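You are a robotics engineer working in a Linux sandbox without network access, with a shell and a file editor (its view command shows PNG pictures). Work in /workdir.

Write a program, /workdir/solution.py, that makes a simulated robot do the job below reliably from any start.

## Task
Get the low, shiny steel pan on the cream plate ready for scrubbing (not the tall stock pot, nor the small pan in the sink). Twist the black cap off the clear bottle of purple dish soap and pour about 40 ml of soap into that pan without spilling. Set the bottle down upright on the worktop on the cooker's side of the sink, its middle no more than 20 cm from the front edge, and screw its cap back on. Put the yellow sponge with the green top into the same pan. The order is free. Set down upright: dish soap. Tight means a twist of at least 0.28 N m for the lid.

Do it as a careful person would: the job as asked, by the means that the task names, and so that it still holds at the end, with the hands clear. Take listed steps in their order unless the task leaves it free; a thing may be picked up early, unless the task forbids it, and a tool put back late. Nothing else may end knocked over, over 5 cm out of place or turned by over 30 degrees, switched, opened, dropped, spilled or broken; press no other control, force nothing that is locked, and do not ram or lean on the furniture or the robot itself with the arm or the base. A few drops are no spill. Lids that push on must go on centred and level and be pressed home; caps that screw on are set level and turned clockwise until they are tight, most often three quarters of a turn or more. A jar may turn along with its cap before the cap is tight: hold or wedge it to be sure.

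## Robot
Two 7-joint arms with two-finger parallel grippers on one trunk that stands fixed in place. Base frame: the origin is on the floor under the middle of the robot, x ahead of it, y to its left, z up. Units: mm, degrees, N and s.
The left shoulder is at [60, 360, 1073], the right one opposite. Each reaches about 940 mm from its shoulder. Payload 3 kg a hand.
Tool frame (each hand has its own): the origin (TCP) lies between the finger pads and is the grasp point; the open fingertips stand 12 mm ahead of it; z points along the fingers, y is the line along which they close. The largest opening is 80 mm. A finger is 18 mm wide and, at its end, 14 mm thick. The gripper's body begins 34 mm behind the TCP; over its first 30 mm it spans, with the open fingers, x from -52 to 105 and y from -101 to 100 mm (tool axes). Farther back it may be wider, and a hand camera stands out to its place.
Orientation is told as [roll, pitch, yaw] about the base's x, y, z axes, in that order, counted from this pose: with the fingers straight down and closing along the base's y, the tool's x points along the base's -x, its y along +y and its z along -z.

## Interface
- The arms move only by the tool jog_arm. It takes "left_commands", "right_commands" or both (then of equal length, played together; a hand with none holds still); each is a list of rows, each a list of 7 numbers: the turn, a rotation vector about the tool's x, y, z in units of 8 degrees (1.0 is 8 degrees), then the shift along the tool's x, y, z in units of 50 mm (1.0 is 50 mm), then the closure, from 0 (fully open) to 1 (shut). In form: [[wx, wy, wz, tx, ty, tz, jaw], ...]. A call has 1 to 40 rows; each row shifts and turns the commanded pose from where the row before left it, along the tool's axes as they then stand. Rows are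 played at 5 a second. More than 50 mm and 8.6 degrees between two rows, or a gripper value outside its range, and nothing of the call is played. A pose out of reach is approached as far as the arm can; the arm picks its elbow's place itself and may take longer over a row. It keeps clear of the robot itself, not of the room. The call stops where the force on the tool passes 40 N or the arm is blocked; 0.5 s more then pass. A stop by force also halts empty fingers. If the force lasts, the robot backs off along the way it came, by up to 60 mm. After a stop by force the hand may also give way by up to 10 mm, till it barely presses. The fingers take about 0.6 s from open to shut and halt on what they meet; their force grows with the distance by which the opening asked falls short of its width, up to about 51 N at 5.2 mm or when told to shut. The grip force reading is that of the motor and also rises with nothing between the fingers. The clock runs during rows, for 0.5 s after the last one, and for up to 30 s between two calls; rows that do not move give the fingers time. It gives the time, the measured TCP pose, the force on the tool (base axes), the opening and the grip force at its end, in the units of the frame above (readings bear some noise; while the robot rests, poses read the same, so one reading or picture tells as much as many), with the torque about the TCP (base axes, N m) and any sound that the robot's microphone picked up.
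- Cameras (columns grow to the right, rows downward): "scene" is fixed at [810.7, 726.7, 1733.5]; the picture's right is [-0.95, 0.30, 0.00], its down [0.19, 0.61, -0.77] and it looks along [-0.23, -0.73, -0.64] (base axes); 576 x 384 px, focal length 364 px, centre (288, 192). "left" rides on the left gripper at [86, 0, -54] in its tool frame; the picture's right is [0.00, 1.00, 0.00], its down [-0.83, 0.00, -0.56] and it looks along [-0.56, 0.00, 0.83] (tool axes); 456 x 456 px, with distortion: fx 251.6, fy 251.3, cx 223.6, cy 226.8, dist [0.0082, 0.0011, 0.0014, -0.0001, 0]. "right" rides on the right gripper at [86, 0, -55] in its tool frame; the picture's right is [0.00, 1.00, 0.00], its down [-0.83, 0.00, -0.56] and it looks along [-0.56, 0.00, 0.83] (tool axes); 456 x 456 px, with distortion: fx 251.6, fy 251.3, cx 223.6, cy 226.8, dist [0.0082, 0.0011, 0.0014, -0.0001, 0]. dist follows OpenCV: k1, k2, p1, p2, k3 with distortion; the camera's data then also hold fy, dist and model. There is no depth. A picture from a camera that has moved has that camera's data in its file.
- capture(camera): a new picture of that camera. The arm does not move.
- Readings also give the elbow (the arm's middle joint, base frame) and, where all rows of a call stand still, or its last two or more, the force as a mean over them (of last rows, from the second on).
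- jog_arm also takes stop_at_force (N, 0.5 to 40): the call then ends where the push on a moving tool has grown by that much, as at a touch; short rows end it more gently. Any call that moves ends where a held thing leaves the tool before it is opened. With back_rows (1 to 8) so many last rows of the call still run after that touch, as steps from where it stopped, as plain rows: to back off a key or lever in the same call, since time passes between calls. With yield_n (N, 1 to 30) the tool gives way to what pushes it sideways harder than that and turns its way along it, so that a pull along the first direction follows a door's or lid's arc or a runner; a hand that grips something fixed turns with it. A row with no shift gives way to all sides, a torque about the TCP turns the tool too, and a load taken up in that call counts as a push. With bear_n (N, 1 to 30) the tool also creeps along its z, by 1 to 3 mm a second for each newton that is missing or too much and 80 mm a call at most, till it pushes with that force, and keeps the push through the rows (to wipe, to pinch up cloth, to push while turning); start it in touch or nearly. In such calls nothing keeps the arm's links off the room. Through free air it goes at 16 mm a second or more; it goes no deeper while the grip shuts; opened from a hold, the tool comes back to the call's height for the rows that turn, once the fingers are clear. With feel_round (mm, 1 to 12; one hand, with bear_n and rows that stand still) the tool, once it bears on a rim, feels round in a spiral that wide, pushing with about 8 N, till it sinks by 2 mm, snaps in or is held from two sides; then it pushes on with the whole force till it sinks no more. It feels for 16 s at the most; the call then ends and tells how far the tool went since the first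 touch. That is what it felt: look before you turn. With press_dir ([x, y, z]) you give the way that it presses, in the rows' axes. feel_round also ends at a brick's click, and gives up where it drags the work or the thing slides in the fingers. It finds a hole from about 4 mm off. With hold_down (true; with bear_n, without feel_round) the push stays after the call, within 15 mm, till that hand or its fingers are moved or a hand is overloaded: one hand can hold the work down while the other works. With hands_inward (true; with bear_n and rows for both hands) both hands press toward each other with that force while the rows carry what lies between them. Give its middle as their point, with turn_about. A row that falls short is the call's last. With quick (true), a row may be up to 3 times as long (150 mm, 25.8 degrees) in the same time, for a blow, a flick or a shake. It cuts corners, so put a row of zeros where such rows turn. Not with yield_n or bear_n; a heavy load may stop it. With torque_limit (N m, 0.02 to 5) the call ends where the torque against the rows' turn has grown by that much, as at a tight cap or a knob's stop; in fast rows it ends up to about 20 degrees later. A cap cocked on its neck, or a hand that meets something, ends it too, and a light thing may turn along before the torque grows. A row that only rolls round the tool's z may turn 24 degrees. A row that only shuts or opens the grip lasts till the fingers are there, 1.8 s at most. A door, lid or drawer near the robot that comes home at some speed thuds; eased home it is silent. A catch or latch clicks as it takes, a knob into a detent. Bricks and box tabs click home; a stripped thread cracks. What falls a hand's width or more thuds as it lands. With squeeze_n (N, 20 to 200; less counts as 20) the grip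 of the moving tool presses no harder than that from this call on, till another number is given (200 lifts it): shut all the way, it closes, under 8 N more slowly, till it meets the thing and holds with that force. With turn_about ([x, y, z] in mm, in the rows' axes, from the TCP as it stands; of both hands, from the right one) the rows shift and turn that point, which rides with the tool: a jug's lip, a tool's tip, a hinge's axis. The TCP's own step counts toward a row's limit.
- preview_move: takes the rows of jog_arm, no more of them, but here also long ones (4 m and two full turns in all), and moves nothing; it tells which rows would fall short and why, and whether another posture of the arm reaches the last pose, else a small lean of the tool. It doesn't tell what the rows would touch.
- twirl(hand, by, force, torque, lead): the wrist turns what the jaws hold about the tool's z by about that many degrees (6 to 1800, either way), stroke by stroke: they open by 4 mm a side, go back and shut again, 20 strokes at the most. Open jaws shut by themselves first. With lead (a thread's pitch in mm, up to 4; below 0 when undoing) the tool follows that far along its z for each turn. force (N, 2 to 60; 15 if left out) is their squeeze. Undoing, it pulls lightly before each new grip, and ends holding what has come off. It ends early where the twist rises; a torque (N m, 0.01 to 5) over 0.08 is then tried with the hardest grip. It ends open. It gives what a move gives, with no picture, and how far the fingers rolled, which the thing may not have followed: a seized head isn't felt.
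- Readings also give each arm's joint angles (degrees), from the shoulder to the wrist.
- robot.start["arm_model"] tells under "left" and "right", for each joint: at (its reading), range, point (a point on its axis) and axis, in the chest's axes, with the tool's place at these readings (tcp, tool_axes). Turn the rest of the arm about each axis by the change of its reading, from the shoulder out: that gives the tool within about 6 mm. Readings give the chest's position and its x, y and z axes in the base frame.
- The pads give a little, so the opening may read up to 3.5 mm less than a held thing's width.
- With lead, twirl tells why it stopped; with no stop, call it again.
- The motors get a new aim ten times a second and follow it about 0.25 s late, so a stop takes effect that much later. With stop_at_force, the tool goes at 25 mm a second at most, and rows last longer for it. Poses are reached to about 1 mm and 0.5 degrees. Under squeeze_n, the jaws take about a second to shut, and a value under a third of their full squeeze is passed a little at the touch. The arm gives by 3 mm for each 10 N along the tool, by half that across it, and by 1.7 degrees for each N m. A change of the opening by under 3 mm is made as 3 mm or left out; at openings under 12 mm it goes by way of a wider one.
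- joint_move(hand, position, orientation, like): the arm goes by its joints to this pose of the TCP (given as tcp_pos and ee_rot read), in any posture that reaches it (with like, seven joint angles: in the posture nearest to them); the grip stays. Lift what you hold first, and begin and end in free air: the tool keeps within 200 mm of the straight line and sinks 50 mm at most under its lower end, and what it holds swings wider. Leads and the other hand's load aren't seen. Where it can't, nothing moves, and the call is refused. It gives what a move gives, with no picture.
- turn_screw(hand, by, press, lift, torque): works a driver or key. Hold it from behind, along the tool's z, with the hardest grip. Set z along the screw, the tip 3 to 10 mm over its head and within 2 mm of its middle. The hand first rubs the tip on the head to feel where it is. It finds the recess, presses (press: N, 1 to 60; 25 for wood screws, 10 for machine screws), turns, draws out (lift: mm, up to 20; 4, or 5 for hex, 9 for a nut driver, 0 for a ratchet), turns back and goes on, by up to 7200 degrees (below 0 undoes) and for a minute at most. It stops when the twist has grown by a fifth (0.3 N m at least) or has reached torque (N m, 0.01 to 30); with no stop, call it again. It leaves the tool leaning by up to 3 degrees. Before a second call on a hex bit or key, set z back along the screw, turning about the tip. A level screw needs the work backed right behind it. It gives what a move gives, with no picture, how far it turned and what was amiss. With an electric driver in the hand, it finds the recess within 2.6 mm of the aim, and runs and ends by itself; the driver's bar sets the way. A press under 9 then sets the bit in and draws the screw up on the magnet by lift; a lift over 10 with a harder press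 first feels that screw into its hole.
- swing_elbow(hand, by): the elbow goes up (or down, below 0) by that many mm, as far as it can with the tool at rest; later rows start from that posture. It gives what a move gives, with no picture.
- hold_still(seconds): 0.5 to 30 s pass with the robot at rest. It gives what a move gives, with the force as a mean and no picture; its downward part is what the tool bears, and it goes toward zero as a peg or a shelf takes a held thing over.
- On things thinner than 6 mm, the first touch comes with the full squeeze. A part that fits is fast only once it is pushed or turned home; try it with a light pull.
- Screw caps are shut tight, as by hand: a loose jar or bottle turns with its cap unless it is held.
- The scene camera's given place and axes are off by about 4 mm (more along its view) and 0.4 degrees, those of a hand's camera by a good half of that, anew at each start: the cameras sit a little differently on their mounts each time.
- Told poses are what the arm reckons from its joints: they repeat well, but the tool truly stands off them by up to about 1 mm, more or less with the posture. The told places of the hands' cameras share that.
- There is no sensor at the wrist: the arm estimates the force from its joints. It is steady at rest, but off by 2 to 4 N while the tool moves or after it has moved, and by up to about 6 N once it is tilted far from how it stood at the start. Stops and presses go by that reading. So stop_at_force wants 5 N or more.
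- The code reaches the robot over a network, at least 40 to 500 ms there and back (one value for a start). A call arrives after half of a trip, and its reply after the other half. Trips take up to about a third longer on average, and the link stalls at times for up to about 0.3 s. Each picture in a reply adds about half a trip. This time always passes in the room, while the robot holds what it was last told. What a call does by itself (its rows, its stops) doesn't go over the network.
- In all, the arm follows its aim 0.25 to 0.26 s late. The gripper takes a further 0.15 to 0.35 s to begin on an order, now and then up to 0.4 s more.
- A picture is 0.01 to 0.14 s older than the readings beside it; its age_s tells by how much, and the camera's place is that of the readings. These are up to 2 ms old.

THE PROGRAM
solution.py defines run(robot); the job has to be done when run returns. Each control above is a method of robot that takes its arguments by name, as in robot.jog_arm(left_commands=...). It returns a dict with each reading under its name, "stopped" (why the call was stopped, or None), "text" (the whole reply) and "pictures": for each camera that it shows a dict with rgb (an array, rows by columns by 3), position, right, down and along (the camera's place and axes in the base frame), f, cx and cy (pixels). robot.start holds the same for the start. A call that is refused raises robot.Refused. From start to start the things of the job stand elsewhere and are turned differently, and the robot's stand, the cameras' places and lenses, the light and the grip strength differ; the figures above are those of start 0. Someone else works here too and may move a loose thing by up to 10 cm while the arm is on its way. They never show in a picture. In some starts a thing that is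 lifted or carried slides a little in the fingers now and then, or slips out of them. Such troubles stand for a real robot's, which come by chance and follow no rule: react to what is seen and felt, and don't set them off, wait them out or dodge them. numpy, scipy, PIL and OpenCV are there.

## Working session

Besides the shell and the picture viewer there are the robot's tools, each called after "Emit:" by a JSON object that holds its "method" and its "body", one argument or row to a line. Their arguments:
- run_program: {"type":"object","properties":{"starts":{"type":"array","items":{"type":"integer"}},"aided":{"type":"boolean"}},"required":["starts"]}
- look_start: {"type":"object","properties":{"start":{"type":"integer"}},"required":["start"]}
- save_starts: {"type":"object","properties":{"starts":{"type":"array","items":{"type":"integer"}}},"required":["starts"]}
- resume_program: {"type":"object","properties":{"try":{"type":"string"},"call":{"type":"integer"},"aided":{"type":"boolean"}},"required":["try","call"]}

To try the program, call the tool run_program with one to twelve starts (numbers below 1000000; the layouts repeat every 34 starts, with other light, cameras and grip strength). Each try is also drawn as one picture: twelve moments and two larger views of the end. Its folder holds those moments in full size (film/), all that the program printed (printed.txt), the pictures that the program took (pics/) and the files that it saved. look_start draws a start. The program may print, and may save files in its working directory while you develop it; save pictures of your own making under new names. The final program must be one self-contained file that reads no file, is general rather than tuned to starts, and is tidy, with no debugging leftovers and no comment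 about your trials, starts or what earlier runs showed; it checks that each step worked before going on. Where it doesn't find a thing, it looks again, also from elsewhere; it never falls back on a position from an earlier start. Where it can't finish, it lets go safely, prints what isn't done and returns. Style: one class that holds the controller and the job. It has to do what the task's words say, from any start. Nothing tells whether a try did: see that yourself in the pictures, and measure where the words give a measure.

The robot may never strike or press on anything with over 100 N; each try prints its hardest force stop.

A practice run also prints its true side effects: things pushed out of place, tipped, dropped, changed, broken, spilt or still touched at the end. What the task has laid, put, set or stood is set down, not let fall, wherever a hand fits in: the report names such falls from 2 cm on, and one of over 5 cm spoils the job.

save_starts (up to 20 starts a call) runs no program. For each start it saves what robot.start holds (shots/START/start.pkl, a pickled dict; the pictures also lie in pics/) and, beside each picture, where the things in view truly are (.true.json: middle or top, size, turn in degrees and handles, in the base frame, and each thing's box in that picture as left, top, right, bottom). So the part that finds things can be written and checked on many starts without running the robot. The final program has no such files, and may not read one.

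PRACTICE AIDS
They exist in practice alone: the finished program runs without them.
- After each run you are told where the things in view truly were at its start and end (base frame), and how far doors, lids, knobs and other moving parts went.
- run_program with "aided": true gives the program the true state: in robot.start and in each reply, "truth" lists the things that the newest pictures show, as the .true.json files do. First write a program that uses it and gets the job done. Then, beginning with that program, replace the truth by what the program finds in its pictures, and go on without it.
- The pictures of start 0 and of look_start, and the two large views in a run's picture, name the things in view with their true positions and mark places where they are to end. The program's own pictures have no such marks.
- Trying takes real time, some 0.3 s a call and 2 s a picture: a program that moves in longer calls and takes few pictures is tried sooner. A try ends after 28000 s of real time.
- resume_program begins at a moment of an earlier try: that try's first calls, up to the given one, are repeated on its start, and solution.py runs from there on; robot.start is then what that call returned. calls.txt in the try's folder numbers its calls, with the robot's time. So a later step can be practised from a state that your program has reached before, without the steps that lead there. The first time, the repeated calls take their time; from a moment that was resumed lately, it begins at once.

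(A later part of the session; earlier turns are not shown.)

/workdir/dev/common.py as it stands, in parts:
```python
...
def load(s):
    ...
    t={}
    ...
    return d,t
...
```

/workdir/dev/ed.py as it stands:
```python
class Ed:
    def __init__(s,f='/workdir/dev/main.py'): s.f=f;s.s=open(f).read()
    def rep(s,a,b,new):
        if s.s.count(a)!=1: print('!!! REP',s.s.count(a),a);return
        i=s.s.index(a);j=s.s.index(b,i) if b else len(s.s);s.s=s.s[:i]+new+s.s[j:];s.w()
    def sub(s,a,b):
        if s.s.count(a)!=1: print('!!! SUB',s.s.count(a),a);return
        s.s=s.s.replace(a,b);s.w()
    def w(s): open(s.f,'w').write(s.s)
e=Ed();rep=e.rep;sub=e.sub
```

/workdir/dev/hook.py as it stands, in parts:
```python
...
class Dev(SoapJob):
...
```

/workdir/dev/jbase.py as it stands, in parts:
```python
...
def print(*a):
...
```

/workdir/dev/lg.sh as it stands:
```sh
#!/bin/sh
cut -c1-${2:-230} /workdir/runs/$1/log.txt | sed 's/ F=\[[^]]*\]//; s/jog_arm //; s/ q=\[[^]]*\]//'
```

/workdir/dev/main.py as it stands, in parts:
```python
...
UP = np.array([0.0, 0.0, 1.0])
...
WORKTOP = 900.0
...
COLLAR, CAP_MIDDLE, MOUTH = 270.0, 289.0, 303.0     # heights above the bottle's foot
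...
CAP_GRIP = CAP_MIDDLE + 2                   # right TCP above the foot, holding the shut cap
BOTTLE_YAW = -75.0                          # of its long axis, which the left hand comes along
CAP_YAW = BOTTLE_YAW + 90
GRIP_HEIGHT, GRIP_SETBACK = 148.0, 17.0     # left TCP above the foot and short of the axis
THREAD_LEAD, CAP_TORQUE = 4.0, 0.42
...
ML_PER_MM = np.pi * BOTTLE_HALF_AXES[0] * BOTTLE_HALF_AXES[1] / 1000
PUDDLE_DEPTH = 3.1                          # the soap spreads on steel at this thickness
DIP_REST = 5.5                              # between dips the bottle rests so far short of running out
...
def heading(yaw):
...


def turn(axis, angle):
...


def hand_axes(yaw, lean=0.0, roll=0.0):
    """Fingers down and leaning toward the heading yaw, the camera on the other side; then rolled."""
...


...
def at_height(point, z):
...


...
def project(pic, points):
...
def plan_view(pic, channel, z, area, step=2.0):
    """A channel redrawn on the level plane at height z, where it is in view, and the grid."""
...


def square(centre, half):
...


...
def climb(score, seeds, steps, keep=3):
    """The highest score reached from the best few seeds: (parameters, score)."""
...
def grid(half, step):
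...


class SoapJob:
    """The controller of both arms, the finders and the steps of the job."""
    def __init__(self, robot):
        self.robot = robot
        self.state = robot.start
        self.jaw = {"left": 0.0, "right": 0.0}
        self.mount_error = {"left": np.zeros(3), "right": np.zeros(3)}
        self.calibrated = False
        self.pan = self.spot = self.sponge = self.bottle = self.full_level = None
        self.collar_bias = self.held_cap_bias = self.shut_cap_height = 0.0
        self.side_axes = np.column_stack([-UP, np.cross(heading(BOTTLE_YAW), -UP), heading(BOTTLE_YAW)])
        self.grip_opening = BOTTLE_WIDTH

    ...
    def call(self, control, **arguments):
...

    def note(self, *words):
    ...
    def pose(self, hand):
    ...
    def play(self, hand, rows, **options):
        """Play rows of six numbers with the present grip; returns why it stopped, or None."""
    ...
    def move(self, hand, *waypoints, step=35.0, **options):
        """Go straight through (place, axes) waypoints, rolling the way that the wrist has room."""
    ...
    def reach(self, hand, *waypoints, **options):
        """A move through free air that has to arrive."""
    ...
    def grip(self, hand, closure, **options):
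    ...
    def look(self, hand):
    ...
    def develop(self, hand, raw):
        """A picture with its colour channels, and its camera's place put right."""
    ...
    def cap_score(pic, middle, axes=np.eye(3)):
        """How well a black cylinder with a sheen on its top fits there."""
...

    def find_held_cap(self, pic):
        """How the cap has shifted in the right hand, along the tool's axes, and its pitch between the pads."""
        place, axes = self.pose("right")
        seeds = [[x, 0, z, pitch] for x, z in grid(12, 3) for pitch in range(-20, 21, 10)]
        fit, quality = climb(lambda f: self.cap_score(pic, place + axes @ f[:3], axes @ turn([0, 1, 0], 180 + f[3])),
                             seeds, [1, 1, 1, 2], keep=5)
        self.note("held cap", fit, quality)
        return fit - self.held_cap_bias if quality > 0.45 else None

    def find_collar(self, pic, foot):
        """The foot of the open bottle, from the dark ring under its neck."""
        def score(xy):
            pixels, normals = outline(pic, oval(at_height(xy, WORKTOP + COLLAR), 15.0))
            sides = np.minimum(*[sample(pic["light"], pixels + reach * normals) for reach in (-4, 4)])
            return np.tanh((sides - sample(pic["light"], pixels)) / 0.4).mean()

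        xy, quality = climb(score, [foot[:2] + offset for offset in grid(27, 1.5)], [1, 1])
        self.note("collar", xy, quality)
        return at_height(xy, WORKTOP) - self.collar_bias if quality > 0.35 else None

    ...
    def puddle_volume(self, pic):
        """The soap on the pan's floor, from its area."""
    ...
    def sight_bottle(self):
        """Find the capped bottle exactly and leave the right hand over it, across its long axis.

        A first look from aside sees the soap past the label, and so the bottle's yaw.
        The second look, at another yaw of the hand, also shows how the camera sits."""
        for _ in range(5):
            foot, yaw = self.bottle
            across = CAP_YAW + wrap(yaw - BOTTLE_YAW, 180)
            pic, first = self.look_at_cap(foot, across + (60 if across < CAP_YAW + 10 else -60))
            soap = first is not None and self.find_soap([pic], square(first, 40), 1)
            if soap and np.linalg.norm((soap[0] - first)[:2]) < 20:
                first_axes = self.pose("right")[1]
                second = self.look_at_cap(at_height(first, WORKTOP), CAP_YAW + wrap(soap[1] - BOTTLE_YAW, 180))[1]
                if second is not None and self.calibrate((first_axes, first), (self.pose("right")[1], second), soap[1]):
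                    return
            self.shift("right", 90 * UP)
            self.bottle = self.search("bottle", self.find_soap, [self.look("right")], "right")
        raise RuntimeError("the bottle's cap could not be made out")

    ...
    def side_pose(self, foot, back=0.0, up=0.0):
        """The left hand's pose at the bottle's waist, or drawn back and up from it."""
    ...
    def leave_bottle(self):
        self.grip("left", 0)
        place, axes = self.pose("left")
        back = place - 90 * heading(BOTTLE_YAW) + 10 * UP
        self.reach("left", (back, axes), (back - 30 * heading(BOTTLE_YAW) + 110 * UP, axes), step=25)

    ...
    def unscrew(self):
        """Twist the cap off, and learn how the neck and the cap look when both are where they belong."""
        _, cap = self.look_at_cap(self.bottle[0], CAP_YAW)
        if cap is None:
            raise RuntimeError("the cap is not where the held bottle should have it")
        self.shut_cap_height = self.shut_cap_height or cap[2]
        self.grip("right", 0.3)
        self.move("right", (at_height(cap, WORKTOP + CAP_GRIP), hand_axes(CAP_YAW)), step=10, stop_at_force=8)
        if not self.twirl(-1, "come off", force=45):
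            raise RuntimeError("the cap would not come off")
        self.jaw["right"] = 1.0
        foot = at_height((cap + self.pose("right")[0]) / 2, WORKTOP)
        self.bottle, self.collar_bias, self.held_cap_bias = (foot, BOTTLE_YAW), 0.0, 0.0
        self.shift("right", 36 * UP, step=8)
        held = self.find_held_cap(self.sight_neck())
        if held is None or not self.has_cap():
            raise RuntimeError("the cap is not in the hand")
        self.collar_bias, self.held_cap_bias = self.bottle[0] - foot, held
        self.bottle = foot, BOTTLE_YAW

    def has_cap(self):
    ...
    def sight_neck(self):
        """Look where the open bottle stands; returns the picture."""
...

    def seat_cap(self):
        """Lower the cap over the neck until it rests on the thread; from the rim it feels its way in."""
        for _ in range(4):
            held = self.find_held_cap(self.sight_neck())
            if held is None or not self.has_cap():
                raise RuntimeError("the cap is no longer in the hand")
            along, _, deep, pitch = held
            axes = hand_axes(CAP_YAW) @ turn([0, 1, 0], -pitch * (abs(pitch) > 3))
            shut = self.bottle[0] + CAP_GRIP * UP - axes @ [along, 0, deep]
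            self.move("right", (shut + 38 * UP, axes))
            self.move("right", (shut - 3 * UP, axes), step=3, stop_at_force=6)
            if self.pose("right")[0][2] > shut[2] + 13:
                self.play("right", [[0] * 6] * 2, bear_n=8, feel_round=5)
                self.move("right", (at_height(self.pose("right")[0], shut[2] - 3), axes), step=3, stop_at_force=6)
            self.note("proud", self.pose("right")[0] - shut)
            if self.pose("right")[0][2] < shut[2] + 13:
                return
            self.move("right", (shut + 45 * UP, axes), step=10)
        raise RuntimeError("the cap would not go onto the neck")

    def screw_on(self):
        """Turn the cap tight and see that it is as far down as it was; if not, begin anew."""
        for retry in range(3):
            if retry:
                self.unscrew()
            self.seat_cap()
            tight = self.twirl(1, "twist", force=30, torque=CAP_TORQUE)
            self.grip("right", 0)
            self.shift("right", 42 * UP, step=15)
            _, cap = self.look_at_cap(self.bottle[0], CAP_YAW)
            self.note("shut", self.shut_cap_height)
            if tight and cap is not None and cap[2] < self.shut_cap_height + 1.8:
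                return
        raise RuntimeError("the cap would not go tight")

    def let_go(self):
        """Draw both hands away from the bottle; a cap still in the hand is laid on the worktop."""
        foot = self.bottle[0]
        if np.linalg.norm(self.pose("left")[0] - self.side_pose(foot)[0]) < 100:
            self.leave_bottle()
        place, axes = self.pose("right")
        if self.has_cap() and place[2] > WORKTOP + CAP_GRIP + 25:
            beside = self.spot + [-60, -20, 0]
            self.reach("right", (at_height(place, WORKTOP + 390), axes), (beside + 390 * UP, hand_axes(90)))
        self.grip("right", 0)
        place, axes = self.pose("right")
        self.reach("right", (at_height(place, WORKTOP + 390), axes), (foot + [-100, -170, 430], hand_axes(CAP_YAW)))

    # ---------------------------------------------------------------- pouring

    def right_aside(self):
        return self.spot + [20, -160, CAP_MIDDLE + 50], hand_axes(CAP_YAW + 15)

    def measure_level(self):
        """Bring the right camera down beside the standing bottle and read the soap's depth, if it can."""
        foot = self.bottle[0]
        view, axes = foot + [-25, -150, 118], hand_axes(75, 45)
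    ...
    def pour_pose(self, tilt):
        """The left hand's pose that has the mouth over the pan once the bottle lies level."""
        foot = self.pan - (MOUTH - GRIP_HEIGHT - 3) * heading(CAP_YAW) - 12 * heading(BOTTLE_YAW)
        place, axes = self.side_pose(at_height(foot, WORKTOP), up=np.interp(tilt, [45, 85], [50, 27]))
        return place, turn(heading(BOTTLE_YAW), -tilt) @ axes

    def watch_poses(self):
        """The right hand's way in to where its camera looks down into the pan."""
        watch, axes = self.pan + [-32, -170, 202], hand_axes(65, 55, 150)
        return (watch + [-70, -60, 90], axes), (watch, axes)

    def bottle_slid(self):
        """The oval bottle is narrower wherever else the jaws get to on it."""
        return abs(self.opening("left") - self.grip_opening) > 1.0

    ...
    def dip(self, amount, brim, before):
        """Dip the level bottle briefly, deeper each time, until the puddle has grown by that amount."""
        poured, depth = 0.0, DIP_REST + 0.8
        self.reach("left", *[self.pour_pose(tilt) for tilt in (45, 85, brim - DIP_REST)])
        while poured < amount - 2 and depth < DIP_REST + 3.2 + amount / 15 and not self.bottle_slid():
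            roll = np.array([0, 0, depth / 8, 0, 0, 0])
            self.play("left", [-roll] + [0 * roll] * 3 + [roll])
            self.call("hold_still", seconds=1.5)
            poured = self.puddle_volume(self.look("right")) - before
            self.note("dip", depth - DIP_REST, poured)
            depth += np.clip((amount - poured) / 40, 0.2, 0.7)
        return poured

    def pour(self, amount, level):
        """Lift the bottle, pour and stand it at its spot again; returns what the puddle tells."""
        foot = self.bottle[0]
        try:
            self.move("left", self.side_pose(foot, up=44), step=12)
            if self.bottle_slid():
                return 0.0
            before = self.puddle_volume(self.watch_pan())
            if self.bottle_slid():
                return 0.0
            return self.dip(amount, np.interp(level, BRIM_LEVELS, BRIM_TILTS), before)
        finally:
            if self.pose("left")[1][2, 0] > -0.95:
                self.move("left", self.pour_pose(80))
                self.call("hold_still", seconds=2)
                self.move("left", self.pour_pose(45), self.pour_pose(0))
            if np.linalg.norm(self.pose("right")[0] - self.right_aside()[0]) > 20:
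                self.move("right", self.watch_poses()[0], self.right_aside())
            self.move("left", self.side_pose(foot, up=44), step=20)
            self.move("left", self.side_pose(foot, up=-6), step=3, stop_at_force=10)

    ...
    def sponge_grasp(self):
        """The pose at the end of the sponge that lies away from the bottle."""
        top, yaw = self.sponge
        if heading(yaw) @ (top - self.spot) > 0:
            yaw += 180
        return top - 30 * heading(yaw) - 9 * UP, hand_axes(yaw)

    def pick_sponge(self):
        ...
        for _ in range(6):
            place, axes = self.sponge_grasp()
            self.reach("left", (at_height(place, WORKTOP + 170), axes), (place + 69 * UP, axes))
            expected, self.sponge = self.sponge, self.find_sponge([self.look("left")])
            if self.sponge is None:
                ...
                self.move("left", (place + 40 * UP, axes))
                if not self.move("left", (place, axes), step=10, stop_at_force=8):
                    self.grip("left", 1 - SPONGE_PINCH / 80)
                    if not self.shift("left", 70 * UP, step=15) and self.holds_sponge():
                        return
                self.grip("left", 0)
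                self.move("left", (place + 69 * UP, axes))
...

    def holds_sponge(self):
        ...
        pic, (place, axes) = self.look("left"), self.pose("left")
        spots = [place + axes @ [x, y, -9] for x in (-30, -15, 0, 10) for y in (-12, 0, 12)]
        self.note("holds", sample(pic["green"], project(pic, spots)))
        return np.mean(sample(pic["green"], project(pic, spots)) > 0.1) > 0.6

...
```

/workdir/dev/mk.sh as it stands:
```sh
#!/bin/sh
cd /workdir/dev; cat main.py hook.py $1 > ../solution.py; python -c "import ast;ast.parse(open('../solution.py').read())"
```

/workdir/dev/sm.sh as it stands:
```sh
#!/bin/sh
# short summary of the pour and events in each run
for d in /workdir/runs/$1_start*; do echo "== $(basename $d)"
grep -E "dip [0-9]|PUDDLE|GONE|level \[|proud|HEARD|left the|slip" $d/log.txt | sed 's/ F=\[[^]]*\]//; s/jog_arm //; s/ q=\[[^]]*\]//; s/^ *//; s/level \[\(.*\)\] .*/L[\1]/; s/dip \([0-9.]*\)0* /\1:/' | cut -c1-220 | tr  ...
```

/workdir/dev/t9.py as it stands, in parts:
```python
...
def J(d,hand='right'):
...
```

View /workdir/dev/m1.png

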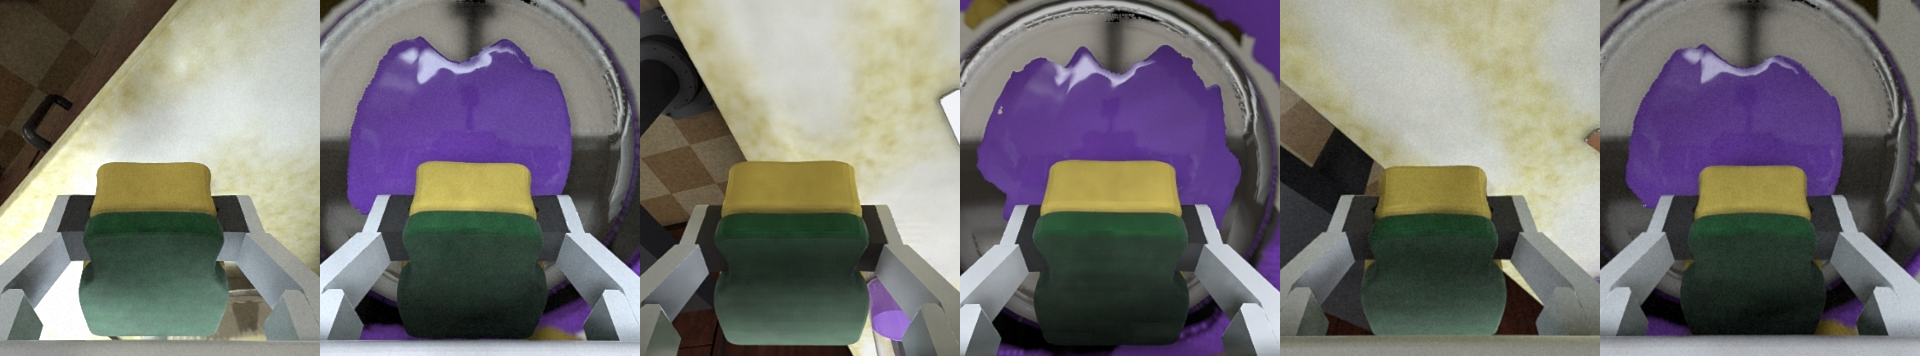

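```bash
cd /workdir/dev; python - <<'E'
from ed import *
sub("PUDDLE_DEPTH = 3.1 ","PUDDLE_DEPTH = 2.3 ")
sub("GRIP_HEIGHT, GRIP_SETBACK = 148.0, 17.0","GRIP_HEIGHT, GRIP_SETBACK = 148.0, 16.0")
sub("self.collar_bias = self.held_cap_bias = self.shut_cap_height = 0.0","self.collar_bias = self.shut_cap_height = 0.0\n        self.cap_as_taken = None")
rep("    def find_held_cap","    def find_collar",'''    def find_held_cap(self, pic, known=None):
        """The cap's offset from the right TCP in the tool's axes and its pitch; the known ones if they still fit."""
        place, axes = self.pose("right")

        def score(fit):
            return self.cap_score(pic, place + axes @ fit[:3], axes @ turn([0, 1, 0], 180 + fit[3]))

        if known is None:
            seeds = [[x, 0, z, 0] for x, z in grid(7, 1)]
        else:
            seeds = [known + [x, 0, z + 4, pitch] for x, z in grid(12, 1.5) for pitch in range(-16, 17, 8)]
        fit, quality = climb(score, seeds, [1, 1, 1, 2], keep=6)
        self.note("held cap", fit, quality, known is not None and score(known))
        if known is not None and score(known) > max(quality - 0.1, 0.45):
            return known
        return fit if quality > 0.45 else None

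''')
sub("self.bottle, self.collar_bias, self.held_cap_bias = (foot, BOTTLE_YAW), 0.0, 0.0","self.bottle, self.collar_bias = (foot, BOTTLE_YAW), 0.0")
sub('''        held = self.find_held_cap(self.sight_neck())
        if held is None or not self.has_cap():
            raise RuntimeError("the cap is not in the hand")
        self.collar_bias, self.held_cap_bias = self.bottle[0] - foot, held
        self.bottle = foot, BOTTLE_YAW
''','''        self.cap_as_taken = self.find_held_cap(self.sight_neck())
        self.bottle, self.collar_bias = (foot, BOTTLE_YAW), self.bottle[0] - foot
        if not self.has_cap():
            raise RuntimeError("the cap is not in the hand")
''')
rep("    def seat_cap","    def screw_on",'''    def cap_slide(self, pic):
        """How far the cap has slid in the fingers since it came off: along x, y and z, and in pitch."""
        if not self.has_cap():
            raise RuntimeError("the cap is no longer in the hand")
        now = None if self.cap_as_taken is None else self.find_held_cap(pic, self.cap_as_taken)
        return np.zeros(4) if now is None else now - self.cap_as_taken

    def seat_cap(self):
        """Lower the cap over the neck until it rests on the thread; from the rim it feels its way in."""
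        for _ in range(4):
            along, _, deep, pitch = slide = self.cap_slide(self.sight_neck())
            axes = hand_axes(CAP_YAW) @ turn([0, 1, 0], -pitch * (abs(pitch) > 3))
            nominal = self.bottle[0] + CAP_GRIP * UP
            shut = nominal - axes @ [along, 0, deep]
            self.move("right", (shut + 40 * UP, axes))
            self.move("right", (shut - 3 * UP, axes), step=3, stop_at_force=6)
            if self.pose("right")[0][2] > shut[2] + 13:
                self.play("right", [[0] * 6] * 2, bear_n=8, feel_round=5)
                self.move("right", (at_height(self.pose("right")[0], shut[2] - 3), axes), step=3, stop_at_force=6)
            self.note("proud", self.pose("right")[0] - shut)
            if self.pose("right")[0][2] < shut[2] + 13:
                if slide.any():
                    self.grip("right", 0.35)
                    self.move("right", (nominal + 4 * UP, hand_axes(CAP_YAW)), step=4, stop_at_force=8)
                return
            self.move("right", (shut + 45 * UP, axes), step=10)
        raise RuntimeError("the cap would not go onto the neck")

''')
rep("    def let_go","    # ---------------------------------------------------------------- pouring",'''    def let_go(self):
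        """Draw both hands away from the bottle; a cap still in the hand is stood on the worktop."""
        foot = self.bottle[0]
        if np.linalg.norm(self.pose("left")[0] - self.side_pose(foot)[0]) < 100:
            self.leave_bottle()
        if self.has_cap() and self.pose("right")[0][2] > WORKTOP + CAP_GRIP + 25:
            beside, axes = self.spot + [-50, 140, 0], hand_axes(BOTTLE_YAW)
            self.reach("left", (self.spot + [-60, 480, 330], self.side_axes))
            self.reach("right", (foot + 390 * UP, hand_axes(CAP_YAW)), (beside + 390 * UP, axes), (beside + 70 * UP, axes))
            self.move("right", (beside + 15 * UP, axes), step=4, stop_at_force=6)
        self.grip("right", 0)
        place, axes = self.pose("right")
        self.reach("right", (at_height(place, WORKTOP + 390), axes), (foot + [-100, -170, 430], hand_axes(CAP_YAW)))

''')
sub("foot = self.pan - (MOUTH - GRIP_HEIGHT - 3) * heading(CAP_YAW) - 12 * heading(BOTTLE_YAW)","foot = self.pan - (MOUTH - GRIP_HEIGHT - 8) * heading(CAP_YAW) - 15 * heading(BOTTLE_YAW)")
sub("self.pan + [-32, -170, 202]","self.pan + [-25, -148, 202]")
sub('self.grip_opening) > 1.0','self.grip_opening) > 1.8')
rep("        poured, depth = 0.0, DIP_REST","    def pour(",'''        poured, depth = 0.0, DIP_REST + 0.8
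        self.reach("left", *[self.pour_pose(tilt) for tilt in (45, 85, brim - DIP_REST)])
        while poured < amount - 3 and depth < DIP_REST + 3.2 + amount / 14 and not self.bottle_slid():
            roll = np.array([0, 0, depth / 8, 0, 0, 0])
            self.play("left", [-roll] + [0 * roll] * 3 + [roll])
            self.call("hold_still", seconds=1.5)
            earlier, poured = poured, self.puddle_volume(self.look("right")) - before
            self.note("dip", depth - DIP_REST, poured)
            depth += np.clip((amount - poured - 6) / 35, 0.05 if poured > earlier + 2 else 0.25, 0.7)
        return poured

''')
sub("        for _ in range(5):\n            self.reach(\"right\", self.right_aside())","        for _ in range(8):\n            self.reach(\"right\", self.right_aside())")
sub("return top - 30 * heading(yaw) - 9 * UP, hand_axes(yaw)","return top - 32 * heading(yaw) - 6 * UP, hand_axes(yaw, 12)")
sub("(place + 69 * UP, axes))\n            expected","(place + 66 * UP, axes))\n            expected")
sub('''                        return
                self.grip("left", 0)
                self.move("left", (place + 69 * UP, axes))
''','''                        return
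                    self.move("left", (place, axes), step=10, stop_at_force=8)
                self.grip("left", 0)
                self.move("left", (place + 66 * UP, axes))
''')
sub("[x, y, -9] for x in (-30, -15, 0, 10)","[x, y, -6] for x in (-15, -5, 5)")
sub("project(pic, spots)) > 0.1) > 0.6","project(pic, spots)) > 0.06) > 0.6")
E
sh mk.sh; cat > t12.py <<'E'
from t9 import *
M.SoapJob.note=lambda s,*a: print('   ',*[np.round(x,2) if not isinstance(x,(str,list)) else x for x in a],end=' ')
for r in ['013_start34']+[f'014_start{s}' for s in (6,7,9,10,11,12)]:
    fs=sorted(glob.glob(f'../runs/{r}/c*_neck.pkl'));k=None
    for f in (fs[0],fs[min(len(fs)-1,3)]):
        d=pickle.load(open(f,'rb'));j,p=J(d);k=j.find_held_cap(p,k)
    print(r)
E
python t12.py; grep -c "truth sponge" ../runs/01[34]*/log.txt | tr '\n' ' '
```

```text
../runs/013_start34/log.txt:4 ../runs/013_start6/log.txt:1 ../runs/013_start7/log.txt:1 ../runs/013_start9/log.txt:1 ../runs/014_start10/log.txt:4 ../runs/014_start11/log.txt:4 ../runs/014_start12/log.txt:4 ../runs/014_start6/log.txt:4 ../runs/014_start7/log.txt:4 ../runs/014_start9/log.txt:4 Traceback (most recent call last):
  File "/workdir/dev/t12.py", line 6, in <module>
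    d=pickle.load(open(f,'rb'));j,p=J(d);k=j.find_held_cap(p,k)
                                           ~~~~~~~~~~~~~~~^^^^^
  File "/workdir/dev/main.py", line 361, in find_held_cap
    self.note("held cap", fit, quality, known is not None and score(known))
    ~~~~~~~~~^^^^^^^^^^^^^^^^^^^^^^^^^^^^^^^^^^^^^^^^^^^^^^^^^^^^^^^^^^^^^^
  File "/workdir/dev/t12.py", line 2, in <lambda>
    M.SoapJob.note=lambda s,*a: print('   ',*[np.round(x,2) if not isinstance(x,(str,list)) else x for x in a],end=' ')
                                              ~~~~~~~~^^^^^
    return _wrapfunc(a, 'round', decimals=decimals, out=out)
    return _wrapit(obj, method, *args, **kwds)
    result = getattr(arr, method)(*args, **kwds)
numpy._core._exceptions._UFuncOutputCastingError: Cannot cast ufunc 'multiply' output from dtype('float64') to dtype('bool') with casting rule 'same_kind'
```

```bash
cd /workdir/dev; sed -i 's/(str,list)/(str,list,bool)/' t12.py; time python t12.py
```

```text
    held cap [ 2.41  0.53 -0.85  1.52] 0.7 False     held cap [1.98 0.38 3.56 2.12] 0.7 0.24 013_start34
    held cap [ 3.08  0.49 -1.16  2.27] 0.73 False     held cap [ 2.42  0.39 -0.86  2.53] 0.72 0.68 014_start6
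    held cap [ 2.21 -2.61 -0.18  2.01] 0.7 False     held cap [ 1.75 -2.5  -0.21  1.82] 0.71 0.68 014_start7
    held cap [ 2.66 -0.23  0.07  1.84] 0.73 False     held cap [0.67 0.09 1.12 1.16] 0.73 0.69 014_start9
    held cap [ 1.72 -0.5  -0.05  1.25] 0.71 False     held cap [ 1.44 -0.45  0.24  1.25] 0.7 0.69 014_start10
    held cap [ 3.67 -0.38 -1.5   0.95] 0.7 False     held cap [ 3.23 -0.32 -1.75  0.89] 0.71 0.6 014_start11
    held cap [ 5.11  0.5  -2.35  1.23] 0.73 False     held cap [ 4.41  0.44 -1.33  1.29] 0.75 0.59 014_start12
real	0m6.050s
user	0m6.193s
sys	0m0.044s
```

Emit:
{"method": "run_program", "body": {
  "starts": [13,15,16,17,18,19,20,21],
  "aided": true
}}

```text
start 13: the program ran to its end; ended at 318 s after 149 calls; force stops 0; side effects: none; picture: runs/015_start13/film.png
truly, at the start (base frame, mm): dish soap bottle middle [580.0, -180.0, 1051.0], turned -90.0 degrees; steel pan middle [795.0, 37.0, 956.0], turned -90.0 degrees; sink bench top [560.0, 80.0, 900.0], turned -90.0 degrees; sponge middle [509.0, 291.0, 916.0]; lid middle [580.0, -180.0, 1189.0], turned -90.0 degrees
truly, at the end (base frame, mm): dish soap bottle middle [537.0, -183.0, 1051.0], turned -85.0 degrees; steel pan middle [795.0, 37.0, 956.0], turned -90.0 degrees; sink bench top [560.0, 80.0, 900.0], turned -90.0 degrees; sponge middle [771.0, 48.0, 930.0]; lid middle [537.0, -183.0, 1190.0], turned -173.0 degrees; spoon middle [625.0, -10.0, 904.0], turned -70.0 degrees; stock pot middle [810.0, 328.0, 1047.0], turned -46.0 degrees; dinner plate middle [793.0, 34.0, 912.0], turned -90.0 degrees; dinner plate middle [795.0, 302.0, 919.0], turned -90.0 degrees; dinner plate middle [795.0, 302.0, 912.0], turned -90.0 degrees
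truly, parts that move: cold tap turns from 0 (shut) to 90 (open) degrees: 0 at the start, 0 to 0 on the way, 0 at the end
Poured 64 ml.
t 317.8 calls 149 pics 34

start 15: the program ran to its end; ended at 270 s after 114 calls; force stops 0; side effects: none; picture: runs/015_start15/film.png
truly, at the start (base frame, mm): dish soap bottle middle [580.0, -180.0, 1051.0], turned -90.0 degrees; steel pan middle [795.0, 37.0, 956.0], turned -90.0 degrees; sink bench top [560.0, 80.0, 900.0], turned -90.0 degrees; sponge middle [510.0, 260.0, 916.0]; lid middle [580.0, -180.0, 1189.0], turned -90.0 degrees
truly, at the end (base frame, mm): dish soap bottle middle [537.0, -185.0, 1051.0], turned -71.0 degrees; steel pan middle [795.0, 37.0, 956.0], turned -90.0 degrees; sink bench top [560.0, 80.0, 900.0], turned -90.0 degrees; sponge middle [775.0, 39.0, 930.0]; lid middle [537.0, -185.0, 1190.0], turned -155.0 degrees; spoon middle [625.0, -10.0, 904.0], turned -70.0 degrees; stock pot middle [810.0, 328.0, 1047.0], turned -46.0 degrees; dinner plate middle [793.0, 34.0, 912.0], turned -90.0 degrees; dinner plate middle [795.0, 302.0, 919.0], turned -90.0 degrees; dinner plate middle [795.0, 302.0, 912.0], turned -90.0 degrees
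truly, parts that move: cold tap turns from 0 (shut) to 90 (open) degrees: 0 at the start, 0 to 0 on the way, 0 at the end
Poured 47 ml.
t 270.2 calls 114 pics 27

start 16: the program ran to its end; ended at 366 s after 169 calls; force stops 0; side effects: sponge was let fall 2 cm into its place; picture: runs/015_start16/film.png
truly, at the start (base frame, mm): dish soap bottle middle [630.0, -230.0, 1051.0], turned -90.0 degrees; steel pan middle [845.0, -13.0, 956.0], turned -90.0 degrees; sink bench top [610.0, 30.0, 900.0], turned -90.0 degrees; sponge middle [546.0, 290.0, 916.0]; lid middle [630.0, -230.0, 1189.0], turned -90.0 degrees
truly, at the end (base frame, mm): dish soap bottle middle [585.0, -236.0, 1051.0], turned -78.0 degrees; steel pan middle [845.0, -13.0, 956.0], turned -90.0 degrees; sink bench top [610.0, 30.0, 900.0], turned -90.0 degrees; sponge middle [831.0, -7.0, 931.0]; lid middle [585.0, -236.0, 1190.0], turned -176.0 degrees; stock pot middle [860.0, 278.0, 1047.0], turned -46.0 degrees; spoon middle [675.0, -60.0, 904.0], turned -70.0 degrees; dinner plate middle [843.0, -16.0, 912.0], turned -90.0 degrees; dinner plate middle [845.0, 252.0, 919.0], turned -90.0 degrees; dinner plate middle [845.0, 252.0, 912.0], turned -90.0 degrees
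truly, parts that move: cold tap turns from 0 (shut) to 90 (open) degrees: 0 at the start, 0 to 0 on the way, 0 at the end; tap spout turns from -70 (shut) to 70 (open) degrees: 22 at the start, 22 to 22 on the way, 22 at the end; sink window lock turns from 0 (shut) to 90 (open) degrees: 0 at the start, 0 to 0 on the way, 0 at the end; back right ring dial turns from 0 (shut) to 210 (open) degrees: 0 at the start, 0 to 0 on the way, 0 at the end
Poured 60 ml.
t 366.3 calls 169 pics 38

start 17: the program ran to its end; ended at 248 s after 105 calls; force stops 0; side effects: none; picture: runs/015_start17/film.png
truly, at the start (base frame, mm): dish soap bottle middle [664.0, -257.0, 1051.0], turned 0.0 degrees; steel pan middle [895.0, -13.0, 956.0], turned -90.0 degrees; sink bench top [660.0, 30.0, 900.0], turned -90.0 degrees; sponge middle [588.0, 183.0, 916.0]; lid middle [664.0, -257.0, 1189.0], turned 0.0 degrees
truly, at the end (base frame, mm): dish soap bottle middle [628.0, -234.0, 1051.0], turned -76.0 degrees; steel pan middle [895.0, -13.0, 956.0], turned -90.0 degrees; sink bench top [660.0, 30.0, 900.0], turned -90.0 degrees; sponge middle [884.0, -8.0, 931.0]; dinner plate middle [893.0, -16.0, 912.0], turned -90.0 degrees; spoon middle [725.0, -60.0, 904.0], turned -70.0 degrees; lid middle [628.0, -234.0, 1190.0], turned -159.0 degrees; spoon middle [828.0, -200.0, 904.0], turned -28.0 degrees; mug middle [991.0, -241.0, 953.0], turned -18.0 degrees; stock pot middle [910.0, 278.0, 1047.0], turned -46.0 degrees; dinner plate middle [895.0, 252.0, 919.0], turned -90.0 degrees; dinner plate middle [895.0, 252.0, 912.0], turned -90.0 degrees; agate pebble middle [1105.0, -322.0, 1225.0], turned -81.0 degrees
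truly, parts that move: cold tap turns from 0 (shut) to 90 (open) degrees: 0 at the start, 0 to 0 on the way, 0 at the end; tap spout turns from -70 (shut) to 70 (open) degrees: 22 at the start, 22 to 22 on the way, 22 at the end
Poured 44 ml.
Not done: putting the sponge in the pan (the left hand did not arrive (out of reach)).
t 247.8 calls 105 pics 24

start 18: the program ran to its end; ended at 263 s after 116 calls; force stops 0; side effects: none; picture: runs/015_start18/film.png
truly, at the start (base frame, mm): dish soap bottle middle [630.0, -130.0, 1051.0], turned -90.0 degrees; steel pan middle [845.0, 87.0, 956.0], turned -90.0 degrees; sink bench top [610.0, 130.0, 900.0], turned -90.0 degrees; sponge middle [548.0, 139.0, 916.0]; lid middle [630.0, -130.0, 1189.0], turned -90.0 degrees
truly, at the end (base frame, mm): dish soap bottle middle [587.0, -131.0, 1051.0], turned -72.0 degrees; steel pan middle [845.0, 87.0, 956.0], turned -90.0 degrees; sink bench top [610.0, 130.0, 900.0], turned -90.0 degrees; sponge middle [833.0, 95.0, 931.0]; lid middle [587.0, -131.0, 1190.0], turned -153.0 degrees; spoon middle [675.0, 40.0, 904.0], turned -70.0 degrees; stock pot middle [860.0, 378.0, 1047.0], turned -46.0 degrees; dinner plate middle [843.0, 84.0, 912.0], turned -90.0 degrees; dinner plate middle [845.0, 352.0, 919.0], turned -90.0 degrees; dinner plate middle [845.0, 352.0, 912.0], turned -90.0 degrees
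truly, parts that move: cold tap turns from 0 (shut) to 90 (open) degrees: 0 at the start, 0 to 0 on the way, 0 at the end; tap spout turns from -70 (shut) to 70 (open) degrees: 22 at the start, 22 to 22 on the way, 22 at the end; sink window lock turns from 0 (shut) to 90 (open) degrees: 0 at the start, 0 to 0 on the way, 0 at the end
Poured 50 ml.
t 263.2 calls 116 pics 27

start 19: the program ran to its end; ended at 337 s after 140 calls; force stops 0; side effects: none; picture: runs/015_start19/film.png
truly, at the start (base frame, mm): dish soap bottle middle [580.0, -130.0, 1051.0], turned -90.0 degrees; steel pan middle [795.0, 87.0, 956.0], turned -90.0 degrees; sink bench top [560.0, 130.0, 900.0], turned -90.0 degrees; sponge middle [498.0, 174.0, 916.0]; lid middle [580.0, -130.0, 1189.0], turned -90.0 degrees
truly, at the end (base frame, mm): dish soap bottle middle [541.0, -142.0, 1051.0], turned -74.0 degrees; steel pan middle [795.0, 87.0, 956.0], turned -90.0 degrees; sink bench top [560.0, 130.0, 900.0], turned -90.0 degrees; sponge middle [775.0, 88.0, 930.0]; lid middle [541.0, -142.0, 1189.0], turned -163.0 degrees; spoon middle [625.0, 40.0, 904.0], turned -70.0 degrees; stock pot middle [810.0, 378.0, 1047.0], turned -46.0 degrees; dinner plate middle [793.0, 84.0, 912.0], turned -90.0 degrees; dinner plate middle [795.0, 352.0, 919.0], turned -90.0 degrees; dinner plate middle [795.0, 352.0, 912.0], turned -90.0 degrees
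truly, parts that move: cold tap turns from 0 (shut) to 90 (open) degrees: 0 at the start, 0 to 0 on the way, 0 at the end; tap spout turns from -70 (shut) to 70 (open) degrees: 22 at the start, 22 to 22 on the way, 22 at the end; sink window lock turns from 0 (shut) to 90 (open) degrees: 0 at the start, 0 to 0 on the way, 0 at the end; pot cupboard door turns from 0 (shut) to 100 (open) degrees: 0 at the start, 0 to 0 on the way, 0 at the end
Poured 55 ml.
t 337.1 calls 140 pics 32

start 20: the program ran to its end; ended at 254 s after 110 calls; force stops 0; side effects: none; picture: runs/015_start20/film.png
truly, at the start (base frame, mm): dish soap bottle middle [622.0, -272.0, 1051.0], turned 78.0 degrees; steel pan middle [845.0, -13.0, 956.0], turned -90.0 degrees; sink bench top [610.0, 30.0, 900.0], turned -90.0 degrees; sponge middle [534.0, 185.0, 916.0]; lid middle [622.0, -272.0, 1189.0], turned 78.0 degrees
truly, at the end (base frame, mm): dish soap bottle middle [590.0, -236.0, 1051.0], turned 107.0 degrees; steel pan middle [845.0, -13.0, 956.0], turned -90.0 degrees; sink bench top [610.0, 30.0, 900.0], turned -90.0 degrees; sponge middle [830.0, -11.0, 930.0]; lid middle [590.0, -236.0, 1190.0], turned 23.0 degrees; stock pot middle [860.0, 278.0, 1047.0], turned -46.0 degrees; spoon middle [675.0, -60.0, 904.0], turned -70.0 degrees; dinner plate middle [843.0, -16.0, 912.0], turned -90.0 degrees; dinner plate middle [845.0, 252.0, 919.0], turned -90.0 degrees; dinner plate middle [845.0, 252.0, 912.0], turned -90.0 degrees
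truly, parts that move: cold tap turns from 0 (shut) to 90 (open) degrees: 0 at the start, 0 to 0 on the way, 0 at the end
Poured 40 ml.
t 254.3 calls 110 pics 25

start 21: the program ran to its end; ended at 285 s after 119 calls; force stops 0; side effects: none; picture: runs/015_start21/film.png
truly, at the start (base frame, mm): dish soap bottle middle [630.0, -130.0, 1051.0], turned -90.0 degrees; steel pan middle [845.0, 87.0, 956.0], turned -90.0 degrees; sink bench top [610.0, 130.0, 900.0], turned -90.0 degrees; sponge middle [549.0, 43.0, 916.0]; lid middle [630.0, -130.0, 1189.0], turned -90.0 degrees
truly, at the end (base frame, mm): dish soap bottle middle [587.0, -136.0, 1051.0], turned -72.0 degrees; steel pan middle [845.0, 87.0, 956.0], turned -90.0 degrees; sink bench top [610.0, 130.0, 900.0], turned -90.0 degrees; sponge middle [824.0, 92.0, 930.0]; lid middle [587.0, -136.0, 1190.0], turned -155.0 degrees; spoon middle [675.0, 40.0, 904.0], turned -70.0 degrees; stock pot middle [860.0, 378.0, 1047.0], turned -46.0 degrees; dinner plate middle [843.0, 84.0, 912.0], turned -90.0 degrees; dinner plate middle [845.0, 352.0, 919.0], turned -90.0 degrees; dinner plate middle [845.0, 352.0, 912.0], turned -90.0 degrees
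truly, parts that move: cold tap turns from 0 (shut) to 90 (open) degrees: 0 at the start, 0 to 0 on the way, 0 at the end; tap spout turns from -70 (shut) to 70 (open) degrees: 22 at the start, 22 to 22 on the way, 22 at the end; sink window lock turns from 0 (shut) to 90 (open) degrees: 0 at the start, 0 to 0 on the way, 0 at the end
Poured 49 ml.
t 285.1 calls 119 pics 28
```

```bash
cd /workdir/dev; ./sm.sh 015; python - <<'E'
from t9 import *
rows=[]
for r in ['015_start13','015_start16','015_start18','015_start19']:
    col=[]
    for f in sorted(glob.glob(f'../runs/{r}/c*dip.pkl'))[-6:]:
        d=pickle.load(open(f,'rb'));j,p=J(d)
        for k in range(3): p[k]=np.float32(p['rgb'][...,k])
        A=M.square(j.pan,100)
        im=np.uint8(np.dstack([M.plan_view(p,k,M.PAN_FLOOR+2,A,.8)[0] for k in (2,1,0)])).copy()
        cv2.putText(im,f'{j.puddle_volume(p):.1f}',(5,20),0,.7,(0,255,255),2);col.append(im)
    while len(col)<6: col.append(col[0]*0)
    rows.append(np.hstack(col))
cv2.imwrite('m1.png',np.uint8(np.vstack(rows)))
E
```

```text
== 015_start13
L[ 4.05 -3.16 56.22] 0.80:0.42 1.50:2.40 2.20:6.58 2.90:7.83 3.60:17.59 4.07:24.30 4.35:29.74 4.47:32.77 4.52:35.51 4.57:35.55 4.82:39.09 L[ 3.17 -2.81 41.42] PUDDLE 39.09 GONE 67.02 proud [-0.57 0.43 2.94] 
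== 015_start15
L[-0.76 -1.57 50.26] 0.80:0.00 1.50:1.21 2.20:2.62 2.90:4.77 3.60:13.91 4.17:17.90 4.63:24.22 4.91:31.79 4.98:35.31 5.03:39.49 L[-1.21 -1.64 39.26] PUDDLE 39.49 GONE 49.81 proud [-0.16 -0.2 3.8 ] [103] pick_sponge l t=248.3 p=[495.8, 292.2, 927.4] r=[0.0, -12.1, -64.8] o=42.0 !! stopped in row 1 (left hand): the held thing left the tool; the commanded pose is now the measured one 
== 015_start16
L[ 4.73 -4.01 59.11] L[-1.56 -3.57 58.81] PUDDLE 0.00 GONE 1.36 0.80:0.00 1.50:0.00 2.20:0.24 2.90:2.83 3.60:4.43 4.30:13.30 4.89:20.32 5.28:26.22 5.50:30.29 5.61:34.09 5.66:36.44 5.71:38.65 L[-1.75 -3.34 45.17] PUDDLE 38.65 GONE 63.14 proud [-0.14 -1.94 3.4 ] 
== 015_start17
L[-1.01 -0.14 45.22] 0.80:1.90 1.50:4.07 2.20:5.32 2.90:15.19 3.44:26.26 3.66:32.33 3.71:32.32 3.96:38.62 L[-2.28 -0.67 34.94] PUDDLE 38.62 GONE 46.56 proud [ 0.53 -0.62 2.4 ] 
== 015_start18
L[-0.69 -0.9 46.83] 0.80:1.26 1.50:4.56 2.20:6.97 2.90:16.33 3.40:25.39 3.65:31.54 3.72:35.48 3.77:35.39 4.02:35.26 4.27:41.63 L[-0.98 -1.83 35.22] PUDDLE 41.63 GONE 52.55 proud [-0.23 -0.46 2.92] [105] pick_sponge l t=242.2 p=[563.4, 168.9, 925.6] r=[0.0, -12.1, -115.6] o=41.7 !! stopped in row 1 (left hand): the held thing left the tool; the commanded pose is now the measured one 
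== 015_start19
L[-0.61 -3.31 41.38] L[-0.39 -3.02 41.28] PUDDLE 0.00 GONE 0.45 0.80:0.99 1.50:3.89 2.20:4.70 2.90:13.84 3.48:23.08 3.79:28.95 3.93:28.86 4.18:36.67 4.23:36.68 4.48:36.45 4.73:36.24 4.98:39.69 L[-0.52 -2.91 28.56] PUDDLE 39.69 GONE 58.07 proud [-0.06 0.02 3.5 ] 
== 015_start20
L[-1.04 -1.61 47.9 ] 0.80:0.98 1.50:3.46 2.20:9.79 2.89:10.09 3.58:24.01 3.86:30.38 3.96:34.69 4.01:38.33 L[-1.27 -2.15 38.36] PUDDLE 38.33 GONE 43.23 proud [ 0.66 -0.17 2.64] 
== 015_start21
L[-1.23 -1.12 43.78] 0.80:0.03 1.50:2.42 2.20:4.27 2.90:5.14 3.60:17.88 4.06:25.91 4.29:25.93 4.54:25.71 4.79:36.97 4.84:36.97 5.09:42.26 L[-1.93 -1.82 32.33] PUDDLE 42.26 GONE 51.86 proud [-1.47 -1.35 3.2 ] 
```

View /workdir/dev/m1.png

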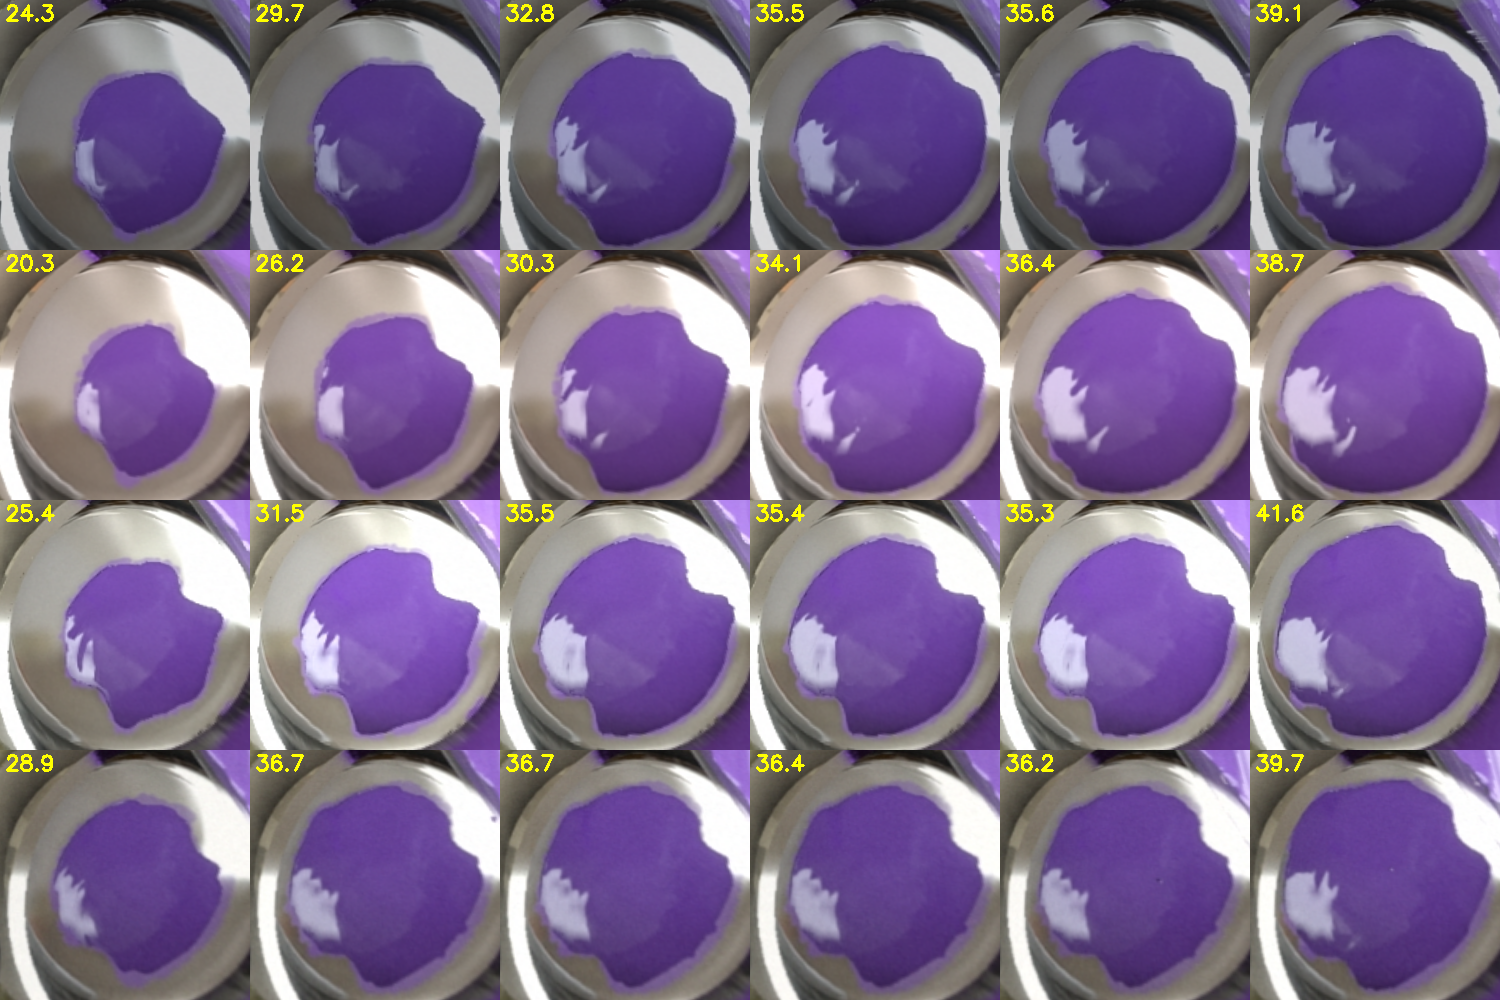

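```bash
cd /workdir/dev; ./lg.sh 015_start20 | grep -B6 -m1 "dip 0.8" | grep -v truth; ./lg.sh 015_start20 | grep -E "mount|pan "; cat > x3.py <<'E'
def run(robot):
    j=Dev(robot);j.pan=np.array([845,-13,918.]);j.jaw={'left':1.,'right':1.}
    def vol():
        r=j.call('capture',camera='right');return round(float(j.puddle_volume(j.develop('right',r['pictures']['right']))),1)
    if REST!=5.5: j.play('left',[[0,0,-(5.5-REST)/8,0,0,0]])
    out=[];d=D0
    for i in range(N):
        roll=np.array([0,0,(REST+d)/8,0,0,0])
        j.play('left',[-roll]+[0*roll]*HOLD+[roll])
        j.call('hold_still',seconds=1.2);a=vol();out.append(f'{d:.2f}:{a}')
        d+=STEP
        if a>33: break
    print(REST,HOLD,' '.join(out))
REST,HOLD,D0,STEP,N=2.0,1,1.0,0.3,22
E
sh mk.sh x3.py
```

```text
       pan 846.00 -12.00 0.28
[40] dip l t=106.5 p=[692.7, -23.6, 1074.6] r=[-90.0, -0.8, 15.1] o=59.5  
[41] dip l t=108.2 p=[692.2, -23.6, 1074.6] r=[-90.2, -0.6, 15.1] o=59.5  
[43] dip capture right #10
       dip 0.80 0.98
       pan 842.00 -16.00 0.60
          truth steel pan [845.0, -13.0, 956.0] -90.00 2
       mount [ 622.64 -272.68   -4.17   -1.19    5.57] [ 0.   -0.   -0.47 -0.    0.    0.47]
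[37] watch_pan l t=97.9 p=[691.1, -23.8, 1098.0] r=[-13.1, -90.0, -62.0] o=59.5  
[38] watch_pan r t=102.8 p=[816.2, -163.4, 1120.4] r=[36.0, 45.2, -69.3] o=33.1  
[39] watch_pan capture right #9
       pan 846.00 -12.00 0.28
       in pan 5404 0
```

Emit:
{"method": "resume_program", "body": {
  "try": "015_start20",
  "call": 40
}}

```text
start 20: the program ran to its end; ended at 168 s after 55 calls; force stops 0; side effects: dish soap tipped; dish soap is still touched; dish soap/cap is still touched; picture: runs/016_start20/film.png
truly, at the start (base frame, mm): dish soap bottle middle [622.0, -272.0, 1051.0], turned 78.0 degrees; steel pan middle [845.0, -13.0, 956.0], turned -90.0 degrees; sink bench top [610.0, 30.0, 900.0], turned -90.0 degrees; sponge middle [534.0, 185.0, 916.0]; lid middle [622.0, -272.0, 1189.0], turned 78.0 degrees
truly, at the end (base frame, mm): dish soap bottle middle [700.0, -38.0, 1075.0], turned 105.0 degrees; steel pan middle [845.0, -13.0, 956.0], turned -90.0 degrees; sink bench top [610.0, 30.0, 900.0], turned -90.0 degrees; sponge middle [534.0, 185.0, 916.0]; lid middle [816.0, -163.0, 1119.0], turned 176.0 degrees; spoon middle [675.0, -60.0, 904.0], turned -70.0 degrees; mug middle [941.0, -241.0, 953.0], turned -18.0 degrees; spoon middle [778.0, -200.0, 904.0], turned -28.0 degrees; dinner plate middle [843.0, -16.0, 912.0], turned -90.0 degrees; stock pot middle [860.0, 278.0, 1047.0], turned -46.0 degrees; dinner plate middle [845.0, 252.0, 919.0], turned -90.0 degrees; dinner plate middle [845.0, 252.0, 912.0], turned -90.0 degrees; brown jar middle [835.0, -410.0, 815.0], turned -90.0 degrees
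truly, parts that move: cold tap turns from 0 (shut) to 90 (open) degrees: 0 at the start, 0 to 0 on the way, 0 at the end; tap spout turns from -70 (shut) to 70 (open) degrees: 22 at the start, 22 to 22 on the way, 22 at the end
2.0 1 1.00:0.9 1.30:3.0 1.60:3.1 1.90:3.5 2.20:3.6 2.50:3.6 2.80:3.7 3.10:3.7 3.40:3.6 3.70:25.5 4.00:25.5 4.30:25.5 4.60:25.3 4.90:33.0 5.20:33.0 5.50:33.0 5.80:32.8 6.10:40.4
```

```bash
cd /workdir/dev; sed -i 's/^REST,HOLD.*/REST,HOLD,D0,STEP,N=10.0,3,1.0,0.3,24/' x3.py; sh mk.sh x3.py
```

```text
(no output)
```

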